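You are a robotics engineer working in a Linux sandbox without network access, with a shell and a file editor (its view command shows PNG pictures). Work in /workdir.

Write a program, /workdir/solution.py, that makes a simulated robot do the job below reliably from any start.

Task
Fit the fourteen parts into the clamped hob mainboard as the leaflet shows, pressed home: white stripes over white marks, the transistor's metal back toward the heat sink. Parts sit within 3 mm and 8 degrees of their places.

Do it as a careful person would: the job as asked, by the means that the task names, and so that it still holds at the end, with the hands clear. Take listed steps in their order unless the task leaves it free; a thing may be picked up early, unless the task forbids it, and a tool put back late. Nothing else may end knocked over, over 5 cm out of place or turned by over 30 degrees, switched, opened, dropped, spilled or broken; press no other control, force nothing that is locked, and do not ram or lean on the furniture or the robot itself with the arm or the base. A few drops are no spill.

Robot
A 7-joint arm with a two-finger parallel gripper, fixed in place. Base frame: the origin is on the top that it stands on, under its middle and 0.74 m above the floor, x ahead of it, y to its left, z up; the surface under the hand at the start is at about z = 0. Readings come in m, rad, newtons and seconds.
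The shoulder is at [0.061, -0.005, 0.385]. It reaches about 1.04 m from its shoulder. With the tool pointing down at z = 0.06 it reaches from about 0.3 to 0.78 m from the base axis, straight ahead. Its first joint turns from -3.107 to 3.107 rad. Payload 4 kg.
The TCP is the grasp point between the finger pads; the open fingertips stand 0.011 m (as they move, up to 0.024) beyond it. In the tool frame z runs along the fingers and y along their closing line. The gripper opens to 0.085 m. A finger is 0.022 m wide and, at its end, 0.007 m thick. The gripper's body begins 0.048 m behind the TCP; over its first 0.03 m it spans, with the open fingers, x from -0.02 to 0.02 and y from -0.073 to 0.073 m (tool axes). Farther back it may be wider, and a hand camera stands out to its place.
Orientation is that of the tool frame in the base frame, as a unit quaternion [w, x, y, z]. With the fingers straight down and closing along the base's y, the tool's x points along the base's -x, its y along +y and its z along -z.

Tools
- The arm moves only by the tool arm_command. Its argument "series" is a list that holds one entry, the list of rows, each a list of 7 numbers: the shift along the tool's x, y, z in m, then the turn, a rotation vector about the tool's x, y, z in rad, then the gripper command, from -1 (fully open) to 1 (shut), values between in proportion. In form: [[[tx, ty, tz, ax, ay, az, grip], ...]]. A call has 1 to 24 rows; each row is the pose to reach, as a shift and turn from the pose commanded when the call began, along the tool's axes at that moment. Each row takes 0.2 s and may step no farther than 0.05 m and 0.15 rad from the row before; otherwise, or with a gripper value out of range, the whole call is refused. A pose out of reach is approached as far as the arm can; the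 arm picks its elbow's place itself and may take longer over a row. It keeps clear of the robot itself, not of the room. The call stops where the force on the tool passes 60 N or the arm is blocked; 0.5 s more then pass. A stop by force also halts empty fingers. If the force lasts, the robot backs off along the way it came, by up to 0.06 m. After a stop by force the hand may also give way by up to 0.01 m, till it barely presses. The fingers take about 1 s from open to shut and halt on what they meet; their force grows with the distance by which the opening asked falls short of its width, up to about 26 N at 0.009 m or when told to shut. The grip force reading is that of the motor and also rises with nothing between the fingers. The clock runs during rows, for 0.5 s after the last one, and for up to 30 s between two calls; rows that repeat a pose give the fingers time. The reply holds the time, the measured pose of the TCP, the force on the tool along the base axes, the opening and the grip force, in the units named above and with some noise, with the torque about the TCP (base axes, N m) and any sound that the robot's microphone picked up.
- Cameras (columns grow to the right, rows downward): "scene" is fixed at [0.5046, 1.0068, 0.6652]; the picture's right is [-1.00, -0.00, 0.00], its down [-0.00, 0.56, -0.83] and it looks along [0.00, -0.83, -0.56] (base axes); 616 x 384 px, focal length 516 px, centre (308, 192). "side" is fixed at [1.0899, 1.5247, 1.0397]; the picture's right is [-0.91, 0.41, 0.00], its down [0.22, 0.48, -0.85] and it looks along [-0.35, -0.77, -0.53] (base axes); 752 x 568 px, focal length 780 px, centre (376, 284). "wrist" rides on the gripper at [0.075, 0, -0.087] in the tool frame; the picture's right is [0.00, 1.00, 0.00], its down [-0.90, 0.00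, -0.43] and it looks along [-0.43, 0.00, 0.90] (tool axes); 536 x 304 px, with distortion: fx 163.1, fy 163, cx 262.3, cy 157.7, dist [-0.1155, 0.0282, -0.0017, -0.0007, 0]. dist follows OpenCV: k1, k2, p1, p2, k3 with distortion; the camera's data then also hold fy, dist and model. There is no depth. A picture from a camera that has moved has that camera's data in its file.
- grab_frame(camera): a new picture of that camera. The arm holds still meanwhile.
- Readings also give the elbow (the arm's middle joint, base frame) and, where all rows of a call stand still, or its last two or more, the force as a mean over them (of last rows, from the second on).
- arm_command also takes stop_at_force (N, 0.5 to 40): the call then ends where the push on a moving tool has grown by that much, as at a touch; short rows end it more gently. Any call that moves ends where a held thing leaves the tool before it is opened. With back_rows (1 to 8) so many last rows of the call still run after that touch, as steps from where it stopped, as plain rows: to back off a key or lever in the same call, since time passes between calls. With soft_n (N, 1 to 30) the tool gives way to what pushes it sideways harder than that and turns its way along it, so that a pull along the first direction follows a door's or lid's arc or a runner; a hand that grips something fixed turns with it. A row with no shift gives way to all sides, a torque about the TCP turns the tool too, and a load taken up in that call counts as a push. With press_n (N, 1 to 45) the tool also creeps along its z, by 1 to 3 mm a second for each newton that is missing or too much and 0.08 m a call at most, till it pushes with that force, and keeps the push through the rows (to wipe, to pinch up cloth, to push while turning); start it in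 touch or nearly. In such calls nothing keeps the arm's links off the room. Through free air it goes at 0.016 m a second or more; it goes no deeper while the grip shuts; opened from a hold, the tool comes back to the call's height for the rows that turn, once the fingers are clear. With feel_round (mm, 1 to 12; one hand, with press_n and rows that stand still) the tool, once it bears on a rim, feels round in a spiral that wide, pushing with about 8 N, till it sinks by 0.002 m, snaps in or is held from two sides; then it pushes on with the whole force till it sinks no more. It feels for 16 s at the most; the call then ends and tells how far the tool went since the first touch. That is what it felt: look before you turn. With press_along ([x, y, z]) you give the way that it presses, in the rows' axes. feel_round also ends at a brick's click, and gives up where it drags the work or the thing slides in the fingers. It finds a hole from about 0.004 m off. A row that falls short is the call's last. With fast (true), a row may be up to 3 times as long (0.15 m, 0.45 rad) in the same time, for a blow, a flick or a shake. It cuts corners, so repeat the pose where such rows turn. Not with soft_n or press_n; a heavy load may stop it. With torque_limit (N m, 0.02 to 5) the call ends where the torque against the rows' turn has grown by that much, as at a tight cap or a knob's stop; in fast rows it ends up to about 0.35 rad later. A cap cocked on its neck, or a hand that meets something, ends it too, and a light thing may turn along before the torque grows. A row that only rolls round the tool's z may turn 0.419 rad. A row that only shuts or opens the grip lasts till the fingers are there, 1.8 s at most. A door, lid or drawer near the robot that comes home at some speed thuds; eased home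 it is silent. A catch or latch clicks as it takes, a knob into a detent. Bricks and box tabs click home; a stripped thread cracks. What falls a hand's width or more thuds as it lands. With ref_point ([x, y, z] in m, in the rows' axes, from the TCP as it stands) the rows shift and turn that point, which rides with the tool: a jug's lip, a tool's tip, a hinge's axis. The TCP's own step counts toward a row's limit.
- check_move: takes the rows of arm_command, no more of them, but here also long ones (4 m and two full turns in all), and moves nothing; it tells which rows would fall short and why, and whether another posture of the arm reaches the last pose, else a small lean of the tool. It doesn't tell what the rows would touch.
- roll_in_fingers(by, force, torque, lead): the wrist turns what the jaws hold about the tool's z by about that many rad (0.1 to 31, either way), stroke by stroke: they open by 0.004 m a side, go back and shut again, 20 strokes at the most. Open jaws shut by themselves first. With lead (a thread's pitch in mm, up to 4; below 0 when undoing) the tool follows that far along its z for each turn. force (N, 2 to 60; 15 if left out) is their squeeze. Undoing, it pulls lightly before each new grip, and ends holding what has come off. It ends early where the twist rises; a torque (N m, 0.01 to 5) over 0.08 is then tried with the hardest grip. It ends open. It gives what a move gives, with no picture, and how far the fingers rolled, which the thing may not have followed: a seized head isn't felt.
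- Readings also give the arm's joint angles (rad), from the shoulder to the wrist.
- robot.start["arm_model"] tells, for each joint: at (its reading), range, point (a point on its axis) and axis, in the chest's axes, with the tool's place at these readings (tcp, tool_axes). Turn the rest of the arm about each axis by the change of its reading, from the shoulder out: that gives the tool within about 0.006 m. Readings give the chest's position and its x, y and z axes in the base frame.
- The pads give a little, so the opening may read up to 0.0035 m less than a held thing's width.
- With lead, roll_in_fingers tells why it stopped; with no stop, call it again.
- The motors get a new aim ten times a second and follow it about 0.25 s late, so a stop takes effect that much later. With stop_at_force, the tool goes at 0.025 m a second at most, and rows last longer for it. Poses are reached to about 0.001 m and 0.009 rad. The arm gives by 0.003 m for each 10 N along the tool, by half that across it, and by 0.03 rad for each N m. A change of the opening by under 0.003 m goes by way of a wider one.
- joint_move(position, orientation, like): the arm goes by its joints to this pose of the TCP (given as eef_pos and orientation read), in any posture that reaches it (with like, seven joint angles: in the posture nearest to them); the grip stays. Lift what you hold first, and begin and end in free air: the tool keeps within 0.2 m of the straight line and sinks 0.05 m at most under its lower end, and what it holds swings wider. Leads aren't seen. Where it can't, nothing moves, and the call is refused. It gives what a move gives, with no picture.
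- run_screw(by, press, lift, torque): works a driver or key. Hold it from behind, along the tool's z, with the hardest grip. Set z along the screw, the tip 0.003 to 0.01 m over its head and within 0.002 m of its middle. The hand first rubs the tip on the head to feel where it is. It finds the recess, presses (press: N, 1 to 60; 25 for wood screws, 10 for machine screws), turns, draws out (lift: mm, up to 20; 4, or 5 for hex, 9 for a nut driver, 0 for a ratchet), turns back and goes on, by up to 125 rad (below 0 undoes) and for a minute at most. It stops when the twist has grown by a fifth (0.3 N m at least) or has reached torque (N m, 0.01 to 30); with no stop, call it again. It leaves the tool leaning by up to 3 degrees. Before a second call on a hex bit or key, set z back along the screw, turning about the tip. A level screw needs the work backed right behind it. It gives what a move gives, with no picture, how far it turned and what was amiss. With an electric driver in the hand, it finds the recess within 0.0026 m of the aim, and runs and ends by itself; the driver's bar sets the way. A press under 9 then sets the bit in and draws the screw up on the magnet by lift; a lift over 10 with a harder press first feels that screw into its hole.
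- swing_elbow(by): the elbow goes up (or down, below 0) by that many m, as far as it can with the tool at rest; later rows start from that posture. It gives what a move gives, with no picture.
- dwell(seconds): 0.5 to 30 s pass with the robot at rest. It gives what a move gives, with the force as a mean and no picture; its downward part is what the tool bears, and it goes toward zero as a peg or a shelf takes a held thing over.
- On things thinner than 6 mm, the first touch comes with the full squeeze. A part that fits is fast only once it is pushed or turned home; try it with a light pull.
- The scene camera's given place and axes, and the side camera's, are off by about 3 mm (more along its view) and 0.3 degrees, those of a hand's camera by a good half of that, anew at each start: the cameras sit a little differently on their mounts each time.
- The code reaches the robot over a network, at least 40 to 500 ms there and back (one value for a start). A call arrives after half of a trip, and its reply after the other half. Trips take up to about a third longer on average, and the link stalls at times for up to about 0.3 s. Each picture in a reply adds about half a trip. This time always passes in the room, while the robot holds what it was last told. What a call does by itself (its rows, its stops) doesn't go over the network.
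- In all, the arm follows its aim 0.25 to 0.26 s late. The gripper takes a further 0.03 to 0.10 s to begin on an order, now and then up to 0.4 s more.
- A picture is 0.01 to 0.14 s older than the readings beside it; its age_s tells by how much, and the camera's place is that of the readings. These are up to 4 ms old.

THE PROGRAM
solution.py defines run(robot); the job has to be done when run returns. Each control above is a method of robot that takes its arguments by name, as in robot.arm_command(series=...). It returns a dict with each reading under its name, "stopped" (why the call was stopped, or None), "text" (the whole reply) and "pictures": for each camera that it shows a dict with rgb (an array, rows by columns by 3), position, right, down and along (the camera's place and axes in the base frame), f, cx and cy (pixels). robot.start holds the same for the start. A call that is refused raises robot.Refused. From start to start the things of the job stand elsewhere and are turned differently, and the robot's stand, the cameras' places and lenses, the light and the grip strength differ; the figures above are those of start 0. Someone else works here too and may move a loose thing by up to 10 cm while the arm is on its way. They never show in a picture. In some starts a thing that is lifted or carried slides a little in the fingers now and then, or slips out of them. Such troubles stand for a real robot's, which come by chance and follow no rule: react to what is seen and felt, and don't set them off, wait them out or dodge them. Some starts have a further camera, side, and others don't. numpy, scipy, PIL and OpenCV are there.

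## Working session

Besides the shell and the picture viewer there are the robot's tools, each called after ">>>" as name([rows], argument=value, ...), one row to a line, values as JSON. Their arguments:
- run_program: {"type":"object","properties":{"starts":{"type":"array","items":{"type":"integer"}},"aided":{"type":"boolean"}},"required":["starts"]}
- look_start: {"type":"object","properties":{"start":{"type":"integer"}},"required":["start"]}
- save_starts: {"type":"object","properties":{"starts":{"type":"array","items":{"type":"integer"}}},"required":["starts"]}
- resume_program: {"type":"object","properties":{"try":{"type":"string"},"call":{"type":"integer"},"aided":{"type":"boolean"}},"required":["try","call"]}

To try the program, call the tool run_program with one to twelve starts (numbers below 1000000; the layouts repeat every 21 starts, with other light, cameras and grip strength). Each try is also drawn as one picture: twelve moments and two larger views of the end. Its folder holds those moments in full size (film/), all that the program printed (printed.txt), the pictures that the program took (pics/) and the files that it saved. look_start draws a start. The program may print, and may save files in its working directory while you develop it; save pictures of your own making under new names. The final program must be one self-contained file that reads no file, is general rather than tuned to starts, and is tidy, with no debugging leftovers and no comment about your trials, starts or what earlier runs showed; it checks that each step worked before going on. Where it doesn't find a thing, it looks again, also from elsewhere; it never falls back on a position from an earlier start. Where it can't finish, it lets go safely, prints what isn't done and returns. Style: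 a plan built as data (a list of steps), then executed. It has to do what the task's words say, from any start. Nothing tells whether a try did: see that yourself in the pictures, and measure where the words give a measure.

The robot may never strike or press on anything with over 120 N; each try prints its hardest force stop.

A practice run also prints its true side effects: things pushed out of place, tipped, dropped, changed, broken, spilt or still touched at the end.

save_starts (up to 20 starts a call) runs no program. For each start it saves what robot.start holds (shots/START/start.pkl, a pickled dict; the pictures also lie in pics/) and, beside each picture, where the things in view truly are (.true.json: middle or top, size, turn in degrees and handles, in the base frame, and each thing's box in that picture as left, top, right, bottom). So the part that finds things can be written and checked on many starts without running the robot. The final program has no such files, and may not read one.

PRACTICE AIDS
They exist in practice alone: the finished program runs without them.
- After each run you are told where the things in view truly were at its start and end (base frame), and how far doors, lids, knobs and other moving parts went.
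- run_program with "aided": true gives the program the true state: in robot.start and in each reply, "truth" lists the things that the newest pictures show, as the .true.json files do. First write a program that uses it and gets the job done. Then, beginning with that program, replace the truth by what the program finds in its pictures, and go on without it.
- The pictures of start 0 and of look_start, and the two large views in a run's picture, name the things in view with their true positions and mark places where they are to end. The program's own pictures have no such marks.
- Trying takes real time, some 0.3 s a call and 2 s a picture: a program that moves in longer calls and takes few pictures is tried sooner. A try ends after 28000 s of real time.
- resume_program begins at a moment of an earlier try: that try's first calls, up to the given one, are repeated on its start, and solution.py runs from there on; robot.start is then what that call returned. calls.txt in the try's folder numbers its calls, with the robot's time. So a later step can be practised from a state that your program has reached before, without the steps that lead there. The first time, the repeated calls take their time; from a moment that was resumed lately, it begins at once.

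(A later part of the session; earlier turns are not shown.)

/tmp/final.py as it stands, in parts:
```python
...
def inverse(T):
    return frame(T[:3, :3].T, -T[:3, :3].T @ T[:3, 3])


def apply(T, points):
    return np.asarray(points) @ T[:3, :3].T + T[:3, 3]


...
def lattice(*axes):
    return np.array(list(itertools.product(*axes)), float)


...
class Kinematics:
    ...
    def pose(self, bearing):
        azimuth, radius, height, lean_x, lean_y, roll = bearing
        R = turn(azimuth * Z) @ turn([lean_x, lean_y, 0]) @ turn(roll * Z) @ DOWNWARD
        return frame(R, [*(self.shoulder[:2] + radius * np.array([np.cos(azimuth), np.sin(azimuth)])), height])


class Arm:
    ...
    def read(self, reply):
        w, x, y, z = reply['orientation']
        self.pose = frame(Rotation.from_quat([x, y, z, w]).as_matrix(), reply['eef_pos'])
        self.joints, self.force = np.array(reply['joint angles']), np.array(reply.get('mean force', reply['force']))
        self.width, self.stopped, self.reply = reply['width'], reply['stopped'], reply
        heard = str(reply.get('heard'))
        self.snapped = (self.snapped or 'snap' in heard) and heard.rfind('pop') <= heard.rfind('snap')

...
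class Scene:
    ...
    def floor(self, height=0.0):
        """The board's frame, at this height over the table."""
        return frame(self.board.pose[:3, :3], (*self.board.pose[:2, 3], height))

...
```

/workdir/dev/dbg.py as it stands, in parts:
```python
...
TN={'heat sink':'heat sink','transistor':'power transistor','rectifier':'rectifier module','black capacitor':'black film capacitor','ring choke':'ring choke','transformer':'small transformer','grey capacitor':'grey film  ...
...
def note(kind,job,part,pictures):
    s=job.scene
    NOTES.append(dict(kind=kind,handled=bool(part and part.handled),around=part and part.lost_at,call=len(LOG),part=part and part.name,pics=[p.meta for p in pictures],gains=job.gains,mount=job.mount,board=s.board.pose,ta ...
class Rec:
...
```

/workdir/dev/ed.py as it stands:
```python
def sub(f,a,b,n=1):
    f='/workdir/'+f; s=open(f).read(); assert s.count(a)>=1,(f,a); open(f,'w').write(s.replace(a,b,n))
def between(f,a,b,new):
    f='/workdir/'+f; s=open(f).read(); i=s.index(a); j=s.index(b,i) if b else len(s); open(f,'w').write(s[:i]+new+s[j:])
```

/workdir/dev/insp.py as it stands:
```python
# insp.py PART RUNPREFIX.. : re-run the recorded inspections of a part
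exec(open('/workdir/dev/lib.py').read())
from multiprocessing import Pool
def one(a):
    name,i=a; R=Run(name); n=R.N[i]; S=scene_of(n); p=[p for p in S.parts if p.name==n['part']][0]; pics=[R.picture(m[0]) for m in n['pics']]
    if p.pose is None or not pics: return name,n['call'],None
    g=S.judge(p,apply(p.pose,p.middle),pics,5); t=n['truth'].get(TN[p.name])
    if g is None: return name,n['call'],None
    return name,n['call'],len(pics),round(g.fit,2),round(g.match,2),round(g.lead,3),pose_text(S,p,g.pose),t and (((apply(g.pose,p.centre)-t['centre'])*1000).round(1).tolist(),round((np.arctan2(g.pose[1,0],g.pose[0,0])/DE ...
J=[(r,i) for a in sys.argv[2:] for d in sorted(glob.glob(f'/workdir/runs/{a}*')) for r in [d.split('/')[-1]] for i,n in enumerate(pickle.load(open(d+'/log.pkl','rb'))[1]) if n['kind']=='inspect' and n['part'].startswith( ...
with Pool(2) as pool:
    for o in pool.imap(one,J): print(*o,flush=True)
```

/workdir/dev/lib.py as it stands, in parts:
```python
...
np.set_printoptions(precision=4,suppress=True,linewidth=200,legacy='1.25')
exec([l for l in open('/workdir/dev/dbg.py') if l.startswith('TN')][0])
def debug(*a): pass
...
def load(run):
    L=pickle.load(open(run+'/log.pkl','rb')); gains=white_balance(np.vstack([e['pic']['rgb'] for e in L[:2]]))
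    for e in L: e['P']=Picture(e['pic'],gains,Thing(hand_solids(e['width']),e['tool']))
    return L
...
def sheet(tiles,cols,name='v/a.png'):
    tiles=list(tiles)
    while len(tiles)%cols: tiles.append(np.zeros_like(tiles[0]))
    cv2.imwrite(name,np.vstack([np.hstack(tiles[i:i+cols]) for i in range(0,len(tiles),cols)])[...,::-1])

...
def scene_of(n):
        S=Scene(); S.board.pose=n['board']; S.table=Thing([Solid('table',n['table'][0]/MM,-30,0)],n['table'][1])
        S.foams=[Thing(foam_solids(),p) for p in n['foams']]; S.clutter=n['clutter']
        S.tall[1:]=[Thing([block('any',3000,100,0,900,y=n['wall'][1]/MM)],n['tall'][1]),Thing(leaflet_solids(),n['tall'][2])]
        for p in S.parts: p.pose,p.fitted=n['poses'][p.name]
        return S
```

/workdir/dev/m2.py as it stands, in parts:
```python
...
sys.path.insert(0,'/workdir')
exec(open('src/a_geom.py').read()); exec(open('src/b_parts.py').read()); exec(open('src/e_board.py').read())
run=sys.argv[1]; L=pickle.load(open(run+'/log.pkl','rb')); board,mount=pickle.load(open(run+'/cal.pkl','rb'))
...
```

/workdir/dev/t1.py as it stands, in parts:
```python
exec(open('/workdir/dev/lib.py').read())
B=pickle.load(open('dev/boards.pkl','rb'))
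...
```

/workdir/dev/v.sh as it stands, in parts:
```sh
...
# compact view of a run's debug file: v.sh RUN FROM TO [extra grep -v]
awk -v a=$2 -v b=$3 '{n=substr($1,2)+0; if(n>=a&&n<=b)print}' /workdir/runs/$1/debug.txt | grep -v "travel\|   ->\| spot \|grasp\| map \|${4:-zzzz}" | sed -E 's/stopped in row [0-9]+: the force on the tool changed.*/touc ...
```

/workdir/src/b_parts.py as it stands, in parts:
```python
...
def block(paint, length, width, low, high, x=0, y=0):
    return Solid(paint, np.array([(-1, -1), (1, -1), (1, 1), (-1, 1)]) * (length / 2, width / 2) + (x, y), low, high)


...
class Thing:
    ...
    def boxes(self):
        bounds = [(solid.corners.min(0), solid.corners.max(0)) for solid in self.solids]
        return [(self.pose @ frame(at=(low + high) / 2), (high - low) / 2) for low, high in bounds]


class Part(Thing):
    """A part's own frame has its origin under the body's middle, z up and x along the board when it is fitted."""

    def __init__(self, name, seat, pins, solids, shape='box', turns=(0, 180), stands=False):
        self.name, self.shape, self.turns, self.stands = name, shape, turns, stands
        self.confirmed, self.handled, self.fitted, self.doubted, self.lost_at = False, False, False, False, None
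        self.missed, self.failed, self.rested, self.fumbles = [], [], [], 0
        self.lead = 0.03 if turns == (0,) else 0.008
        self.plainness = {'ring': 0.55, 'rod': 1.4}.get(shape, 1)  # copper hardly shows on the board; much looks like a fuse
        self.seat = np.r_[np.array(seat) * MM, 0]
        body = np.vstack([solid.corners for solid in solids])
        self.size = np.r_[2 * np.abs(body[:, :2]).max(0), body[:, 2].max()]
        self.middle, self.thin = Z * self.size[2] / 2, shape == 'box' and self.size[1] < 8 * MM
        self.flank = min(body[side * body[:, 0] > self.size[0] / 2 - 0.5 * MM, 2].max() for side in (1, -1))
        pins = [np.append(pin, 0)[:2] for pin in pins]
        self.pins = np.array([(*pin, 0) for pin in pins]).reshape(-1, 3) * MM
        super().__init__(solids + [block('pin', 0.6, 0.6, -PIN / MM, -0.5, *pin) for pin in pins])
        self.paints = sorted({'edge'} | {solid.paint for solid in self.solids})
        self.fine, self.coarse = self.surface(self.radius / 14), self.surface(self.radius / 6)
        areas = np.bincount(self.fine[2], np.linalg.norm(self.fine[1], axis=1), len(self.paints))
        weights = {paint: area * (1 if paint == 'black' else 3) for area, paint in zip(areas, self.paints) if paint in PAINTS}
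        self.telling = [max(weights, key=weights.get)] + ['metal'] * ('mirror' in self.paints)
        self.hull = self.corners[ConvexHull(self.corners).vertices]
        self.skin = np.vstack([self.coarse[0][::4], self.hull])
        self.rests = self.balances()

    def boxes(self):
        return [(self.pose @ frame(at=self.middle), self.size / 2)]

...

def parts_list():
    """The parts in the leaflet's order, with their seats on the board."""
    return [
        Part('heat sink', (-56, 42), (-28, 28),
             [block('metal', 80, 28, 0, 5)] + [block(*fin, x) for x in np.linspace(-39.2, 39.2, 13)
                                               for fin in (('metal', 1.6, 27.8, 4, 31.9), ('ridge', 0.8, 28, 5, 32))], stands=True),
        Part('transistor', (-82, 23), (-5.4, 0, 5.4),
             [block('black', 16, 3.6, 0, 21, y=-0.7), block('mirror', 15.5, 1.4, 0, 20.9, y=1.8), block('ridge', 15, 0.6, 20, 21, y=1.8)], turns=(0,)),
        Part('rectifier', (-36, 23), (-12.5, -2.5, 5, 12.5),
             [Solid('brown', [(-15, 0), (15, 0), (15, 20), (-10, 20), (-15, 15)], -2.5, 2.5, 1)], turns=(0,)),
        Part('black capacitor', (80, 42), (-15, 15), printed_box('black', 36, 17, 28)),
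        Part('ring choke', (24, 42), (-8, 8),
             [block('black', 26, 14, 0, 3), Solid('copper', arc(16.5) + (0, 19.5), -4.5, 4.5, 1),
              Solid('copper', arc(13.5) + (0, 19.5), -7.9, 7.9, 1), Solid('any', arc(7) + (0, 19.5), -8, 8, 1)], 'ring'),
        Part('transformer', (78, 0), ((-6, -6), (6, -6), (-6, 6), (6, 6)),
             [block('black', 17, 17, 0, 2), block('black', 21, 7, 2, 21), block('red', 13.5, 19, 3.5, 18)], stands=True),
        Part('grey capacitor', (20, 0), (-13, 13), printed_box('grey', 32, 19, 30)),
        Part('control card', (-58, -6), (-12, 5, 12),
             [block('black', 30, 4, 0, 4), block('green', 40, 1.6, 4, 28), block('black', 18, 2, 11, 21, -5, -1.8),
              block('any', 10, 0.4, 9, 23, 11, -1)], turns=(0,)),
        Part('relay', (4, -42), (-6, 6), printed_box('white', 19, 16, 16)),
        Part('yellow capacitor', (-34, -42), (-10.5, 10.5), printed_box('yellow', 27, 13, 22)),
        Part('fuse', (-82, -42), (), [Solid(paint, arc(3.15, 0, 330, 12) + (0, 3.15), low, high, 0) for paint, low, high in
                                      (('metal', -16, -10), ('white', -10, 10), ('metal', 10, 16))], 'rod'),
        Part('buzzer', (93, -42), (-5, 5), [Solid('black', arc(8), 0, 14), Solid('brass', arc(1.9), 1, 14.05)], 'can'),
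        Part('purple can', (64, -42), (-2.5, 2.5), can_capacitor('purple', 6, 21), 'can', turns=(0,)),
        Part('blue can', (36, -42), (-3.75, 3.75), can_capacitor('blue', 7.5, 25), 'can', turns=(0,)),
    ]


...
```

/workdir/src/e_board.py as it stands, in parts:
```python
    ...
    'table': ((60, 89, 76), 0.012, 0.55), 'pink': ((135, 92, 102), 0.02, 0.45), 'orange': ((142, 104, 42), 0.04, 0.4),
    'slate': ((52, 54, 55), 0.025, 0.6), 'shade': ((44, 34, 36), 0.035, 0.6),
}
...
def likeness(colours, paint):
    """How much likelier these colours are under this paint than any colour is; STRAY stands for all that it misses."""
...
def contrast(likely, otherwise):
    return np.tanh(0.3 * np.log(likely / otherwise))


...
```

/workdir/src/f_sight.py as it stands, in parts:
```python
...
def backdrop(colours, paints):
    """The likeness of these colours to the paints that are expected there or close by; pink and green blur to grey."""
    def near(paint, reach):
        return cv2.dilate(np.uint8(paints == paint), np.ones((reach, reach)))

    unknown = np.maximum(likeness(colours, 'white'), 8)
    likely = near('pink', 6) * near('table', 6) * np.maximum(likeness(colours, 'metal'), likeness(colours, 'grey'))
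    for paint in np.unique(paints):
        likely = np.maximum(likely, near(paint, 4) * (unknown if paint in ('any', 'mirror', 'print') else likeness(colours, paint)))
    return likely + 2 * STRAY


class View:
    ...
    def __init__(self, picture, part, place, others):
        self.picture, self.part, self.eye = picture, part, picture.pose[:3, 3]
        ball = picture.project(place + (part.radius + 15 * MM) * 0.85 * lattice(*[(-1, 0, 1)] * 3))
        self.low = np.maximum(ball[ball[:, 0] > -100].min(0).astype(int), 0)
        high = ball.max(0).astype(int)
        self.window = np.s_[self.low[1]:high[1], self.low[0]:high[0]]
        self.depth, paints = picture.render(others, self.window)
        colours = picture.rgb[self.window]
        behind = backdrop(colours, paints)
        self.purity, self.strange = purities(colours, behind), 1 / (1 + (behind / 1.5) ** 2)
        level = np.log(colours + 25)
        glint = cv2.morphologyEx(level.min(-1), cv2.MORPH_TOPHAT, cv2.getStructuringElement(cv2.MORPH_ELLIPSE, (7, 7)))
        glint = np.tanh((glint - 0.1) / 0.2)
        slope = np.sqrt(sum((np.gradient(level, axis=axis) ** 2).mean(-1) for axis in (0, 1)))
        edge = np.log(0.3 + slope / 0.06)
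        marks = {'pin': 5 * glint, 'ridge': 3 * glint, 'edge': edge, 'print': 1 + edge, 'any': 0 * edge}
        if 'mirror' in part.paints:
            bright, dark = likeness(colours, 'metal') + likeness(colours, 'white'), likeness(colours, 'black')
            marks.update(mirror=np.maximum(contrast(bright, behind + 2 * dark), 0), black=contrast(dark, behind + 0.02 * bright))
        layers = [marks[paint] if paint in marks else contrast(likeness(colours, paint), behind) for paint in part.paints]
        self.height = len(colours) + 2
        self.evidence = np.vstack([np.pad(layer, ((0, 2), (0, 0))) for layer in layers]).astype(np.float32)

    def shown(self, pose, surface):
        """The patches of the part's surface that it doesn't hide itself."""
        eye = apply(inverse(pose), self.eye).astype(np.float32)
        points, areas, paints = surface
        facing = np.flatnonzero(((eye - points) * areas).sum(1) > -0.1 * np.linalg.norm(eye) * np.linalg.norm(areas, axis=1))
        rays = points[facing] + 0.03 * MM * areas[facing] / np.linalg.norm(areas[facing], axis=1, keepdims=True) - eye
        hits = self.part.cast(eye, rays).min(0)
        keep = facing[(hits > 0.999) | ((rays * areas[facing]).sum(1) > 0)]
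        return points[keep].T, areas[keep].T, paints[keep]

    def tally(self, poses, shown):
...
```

```bash
cd /workdir; cat > /tmp/e9.py <<'E'
exec(open('/workdir/dev/ed.py').read())
f='src/b_parts.py'
between(f,"def parts_list","        Part('transistor'",'''def heat_sink():
    fins = [block(*fin, x) for x in np.linspace(-39.2, 39.2, 13) for fin in (('metal', 1.6, 27.8, 4, 31.9), ('ridge', 0.8, 28, 5, 32))]
    return [block('metal', 80, 28, 0, 5), block('smooth', 76, 24, -0.05, 0.1), *fins]


def parts_list():
    """The parts in the leaflet's order, with their seats on the board."""
    return [
        Part('heat sink', (-56, 42), (-28, 28), heat_sink(), stands=True),
''')
sub(f,"self.paints = sorted({'edge'} | {solid.paint for solid in self.solids})","self.paints = sorted({'edge', 'sheen'} | {solid.paint for solid in self.solids})")
f='src/e_board.py'
sub(f,"'shade': ((44, 34, 36), 0.035, 0.6),","'shade': ((44, 34, 36), 0.035, 0.6), 'sheen': ((68, 84, 75), 0.03, 0.6),")
f='src/f_sight.py'
sub(f,"('any', 'mirror', 'print')","('any', 'mirror', 'print', 'smooth')")
sub(f,"""        marks = {'pin': 5 * glint, 'ridge': 3 * glint, 'edge': edge, 'print': 1 + edge, 'any': 0 * edge}
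""","""        sheen = np.maximum(contrast(likeness(colours, 'metal') + likeness(colours, 'sheen'), behind), 0)
        marks = {'pin': 5 * glint, 'ridge': 3 * glint, 'edge': edge, 'print': 1 + edge, 'any': 0 * edge,
                 'sheen': sheen, 'smooth': sheen - np.maximum(edge, 0)}
""")
sub(f,'''        """The patches of the part's surface that it doesn't hide itself."""''','''        """The patches of the part's surface that it doesn't hide itself; upright metal has the table's sheen."""''')
sub(f,'''        return points[keep].T, areas[keep].T, paints[keep]
''','''        if 'smooth' in self.part.paints:
            upright = areas @ pose[2, :3] < 0.3 * np.linalg.norm(areas, axis=1)
            paints = np.where(upright & (paints == self.part.paints.index('metal')), self.part.paints.index('sheen'), paints)
        return points[keep].T, areas[keep].T, paints[keep]
''')
E
python3 /tmp/e9.py; (time python3 dev/insp.py "heat sink" 023) 2>&1 | sed -E 's/023_start//; s/at \[[^]]*\] //; s/, /,/g; s/\.0([],])/\1/g' | cut -c1-170 | paste - - | tail -50
```

```text
63 71 3 0.33 0.59 0.214 up [0,1,0] yaw -54 ([0,-0.2,0],180) 	63 74 4 0.36 0.61 0.163 up [0,1,0] yaw -53 ([0.1,-0.4,0],180) 
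63 84 2 0.33 0.55 0.115 up [0,1,0] yaw -53 ([0.2,0.8,0],180) 	63 92 4 0.37 0.6 0.087 up [0,1,0] yaw -53 ([0.3,0.5,0],180) 
63 110 2 0.33 0.55 0.111 up [0,1,0] yaw -52 ([0,0.8,0],180) 	63 116 4 0.37 0.61 0.096 up [0,1,0] yaw -52 ([0,0.2,0],181) 
63 128 3 0.32 0.55 0.17 up [0,1,0] yaw -53 ([0.3,1.4,0],180) 	63 135 5 0.35 0.58 0.127 up [0,1,0] yaw -51 ([0.3,0.4,0],181) 
63 202 3 0.03 -0.13 0.007 up [0,0,1] yaw -98 ([-30,-427.7,5],134) 	63 217 3 0.36 0.61 0.17 up [0,1,0] yaw -52 ([-0.1,-0.5,0],181) 
63 226 5 0.39 0.64 0.134 up [0,1,0] yaw -52 ([-0.1,-1.1,0],180) 	63 239 2 0.3 0.48 0.155 up [0,1,0] yaw -55 ([-0.7,2.4,0],180) 
63 244 3 0.32 0.5 0.125 up [0,1,0] yaw -55 ([-0.7,2.4,0],180) 	63 256 2 0.32 0.53 0.106 up [0,1,0] yaw -56 ([-0.8,1.4,0],180) 
63 261 4 0.36 0.6 0.092 up [0,1,0] yaw -55 ([-0.7,0.8,0],180) 	63 278 2 0.32 0.54 0.101 up [0,1,0] yaw -55 ([-0.6,1.2,0],179) 
63 284 4 0.37 0.61 0.093 up [0,1,0] yaw -55 ([-1,-0.9,0],180) 	63 354 3 0.29 0.6 0.304 up [0,1,0] yaw -71 ([-0.6,-0.7,0],178) 
63 362 5 0.29 0.58 0.201 up [0,1,0] yaw -71 ([-0.6,-0.8,0],178) 	66 90 3 0.46 0.64 0.257 up [0,0,1] yaw -66 ([-0.2,-1.9,-0],1) 
66 122 3 0.3 0.57 0.296 up [0,1,0] yaw 113 ([-0.4,-0.2,0],179) 	66 127 5 0.29 0.58 0.185 up [0,1,0] yaw 112 ([-0.4,0.1,0],179) 
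67 66 3 0.54 0.94 0.518 up [0,0,1] yaw -169 ([0.7,-0.2,0],0) 	68 49 3 0.53 0.97 0.387 up [0,0,1] yaw -97 ([0.1,-0.5,-0],0) 
72 72 3 0.52 0.95 0.39 up [0,0,1] yaw -103 ([0.7,-0.3,0],1) 	72 93 3 0.3 0.66 0.293 up [0,1,0] yaw -104 ([1.3,-0.1,0],0) 
72 98 5 0.31 0.6 0.193 up [0,1,0] yaw -104 ([1.3,0.1,0],0) 	72 121 3 0.28 0.51 0.279 up [0,1,0] yaw -15 ([-0.1,0.5,0],0) 
72 127 5 0.31 0.57 0.219 up [0,1,0] yaw -15 ([-0.2,0.1,0],-1) 	73 59 3 0.45 0.61 0.079 up [0.2,0.02,0.98] yaw 130 ([0.8,1.3,1.3],1) 
73 68 3 0.46 0.71 0.285 up [0.13,0.03,0.99] yaw 128 ([0,2.3,-0.4],-2) 	73 77 3 0.46 0.69 0.274 up [0.1,0.03,0.99] yaw 128 ([-0.3,1.7,-1.2],-1) 
73 100 3 0.34 0.56 0.193 up [0,1,0] yaw -74 ([-0.5,0.3,0],181) 	73 107 5 0.29 0.56 0.136 up [0,1,0] yaw -73 ([-0.6,0.5,0],181) 
73 124 3 0.34 0.52 0.262 up [0,1,0] yaw -74 ([-0.4,0.4,0],181) 	73 131 5 0.3 0.53 0.152 up [0,1,0] yaw -74 ([-0.6,0.7,0],180) 
73 187 3 0.18 0.12 0.023 up [0.2,0.02,0.98] yaw -121 ([27.4,-280.7,10.3],134) 	73 192 5 0.1 0.12 0.002 up [0,0,1] yaw -83 ([10,-270.3,5],172) 
73 276 3 0.31 0.57 0.284 up [0,1,0] yaw -74 ([0.1,0.3,0],180) 	73 282 5 0.29 0.55 0.189 up [0,1,0] yaw -74 ([0.2,0.4,0],180) 
73 299 3 0.33 0.53 0.259 up [0,1,0] yaw -74 ([-0.2,0.2,0],181) 	73 306 5 0.3 0.53 0.158 up [0,1,0] yaw -73 ([-0.3,0.1,0],181) 
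73 326 3 0.31 0.57 0.269 up [0,1,0] yaw -74 ([0.2,0.2,0],180) 	73 333 5 0.28 0.55 0.184 up [0,1,0] yaw -74 ([0.1,0.1,0],180) 
73 351 3 0.31 0.57 0.298 up [0,1,0] yaw -74 ([-0.1,0.4,0],180) 	73 358 5 0.29 0.55 0.19 up [0,1,0] yaw -74 ([-0.1,0.4,0],180) 
73 415 3 0.35 0.55 0.301 up [0,1,0] yaw -74 ([0.1,0.3,0],181) 	73 419 5 0.32 0.54 0.212 up [0,1,0] yaw -76 ([-0.1,0.4,0],179) 
73 1010 3 0.35 0.59 0.291 up [0,1,0] yaw -74 ([0,0.6,0],181) 	73 1016 5 0.34 0.6 0.185 up [0,1,0] yaw -74 ([0.2,0.7,0],181) 
73 1039 3 0.27 0.52 0.266 up [0,1,0] yaw -14 ([0.7,-0.5,0],180) 	73 1044 5 0.28 0.53 0.185 up [0,1,0] yaw -14 ([0.6,-0.2,0],181) 
73 1061 3 0.27 0.54 0.256 up [0,1,0] yaw -14 ([0.8,-0.4,0],180) 	73 1066 5 0.28 0.53 0.177 up [0,1,0] yaw -14 ([0.7,-0.3,0],181) 
73 1081 3 0.31 0.62 0.294 up [0,1,0] yaw -15 ([0.8,-0.5,0],180) 	73 1086 5 0.33 0.61 0.211 up [0,1,0] yaw -14 ([0.5,0.4,0],180) 
74 83 3 0.17 0.67 0.264 up [0,1,0] yaw 1 ([0.5,-0,0],-1) 	74 234 3 0.39 0.82 0.307 up [0,1,0] yaw 1 ([1,0.1,0],0) 
78 59 3 0.39 0.83 0.413 up [0,0,1] yaw -141 ([-0.1,1,0],0) 	79 68 3 0.4 0.68 0.302 up [0,0,1] yaw -137 ([1.4,-0.6,-0],0) 
80 71 3 0.38 0.73 0.405 up [0,0,1] yaw -91 ([0.3,0.3,-0],179) 	83 68 3 0.52 0.78 0.289 up [0,0,1] yaw 133 ([-0.3,-0.3,0],-1) 
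	real	1m26.374s
user	2m44.700s	sys	0m1.624s
```

```bash
cd /workdir; python3 - <<'E'
exec(open('/workdir/dev/ed.py').read())
sub('src/b_parts.py',"""        self.plainness = {'ring': 0.55, 'rod': 1.4}.get(shape, 1)  # copper hardly shows on the board; much looks like a fuse
""","")
sub('src/b_parts.py','''    """A part's own frame has its origin under the body's middle, z up and x along the board when it is fitted."""

    def __init__(self, name, seat, pins, solids, shape='box', turns=(0, 180), stands=False):
        self.name, self.shape, self.turns, self.stands = name, shape, turns, stands
''','''    """A part's own frame has its origin under the body's middle, z up and x along the board when it is fitted.

    It may be fitted in any of its turns, may stand on its pins, and must show as plainly as its plainness says."""

    def __init__(self, name, seat, pins, solids, shape='box', turns=(0, 180), stands=False, plainness=1.0):
        self.name, self.shape, self.turns, self.stands, self.plainness = name, shape, turns, stands, plainness
''')
sub('src/b_parts.py',"heat_sink(), stands=True)","heat_sink(), stands=True, plainness=0.7)")
sub('src/b_parts.py',"-8, 8, 1)], 'ring')","-8, 8, 1)],\n             'ring', plainness=0.55)")
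sub('src/b_parts.py',"('metal', 10, 16))], 'rod')","('metal', 10, 16))], 'rod', plainness=1.4)")
sub('dev/dbg.py',"clutter=s.clutter","clutter=list(s.clutter),foreign=list(s.foreign),flags={p.name:(p.handled,p.confirmed,list(p.missed)) for p in s.parts}")
E
cat > /tmp/cl.py <<'E'
exec(open('/workdir/dev/lib.py').read())
tiles=[]
for d in sorted(glob.glob('/workdir/runs/%s*'%sys.argv[1])):
    if not os.path.exists(d+'/log.pkl'): continue
    L,N=pickle.load(open(d+'/log.pkl','rb'))
    for n in [n for n in N if n['kind']=='survey'][:int(sys.argv[2])]:
        S=scene_of(n); im=np.full((225,375,3),255,np.uint8); B=inverse(S.floor())
        px=lambda p:np.int32((apply(B,p)[...,:2]*(250,-250)+(187,112)).round())
        for T,h in [b for t in [S.board]+S.foams+S.tall[:1]+S.tall[2:] for b in t.boxes()[:1]]: cv2.polylines(im,[cv2.convexHull(px(apply(T,lattice((-1,1),(-1,1),[-1])*h)))],True,(150,150,150))
        cv2.polylines(im,[cv2.convexHull(px(apply(S.table.pose,S.table.corners)))],True,(0,160,0))
        for T,h in S.clutter: cv2.fillConvexPoly(im,cv2.convexHull(px(apply(T,lattice((-1,1),(-1,1),[0])*h))),(255,150,150) if h[2]<0.1 else (255,60,60))
        for k,t in n['truth'].items():
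            if k in TN.values(): cv2.circle(im,px(t['centre']),2,(0,0,255),-1)
            elif k.startswith('gb'): cv2.circle(im,px(t['centre']),int(max(t['size'][:2])*125),(0,0,0),1)
        cv2.putText(im,d.split('start')[1]+' #%d'%n['call'],(2,220),0,0.4,(0,0,0)); im[0]=0; im[:,0]=0; tiles.append(im)
sheet(tiles,4)
E
python3 /tmp/cl.py 023 2
```

```text
(no output)
```

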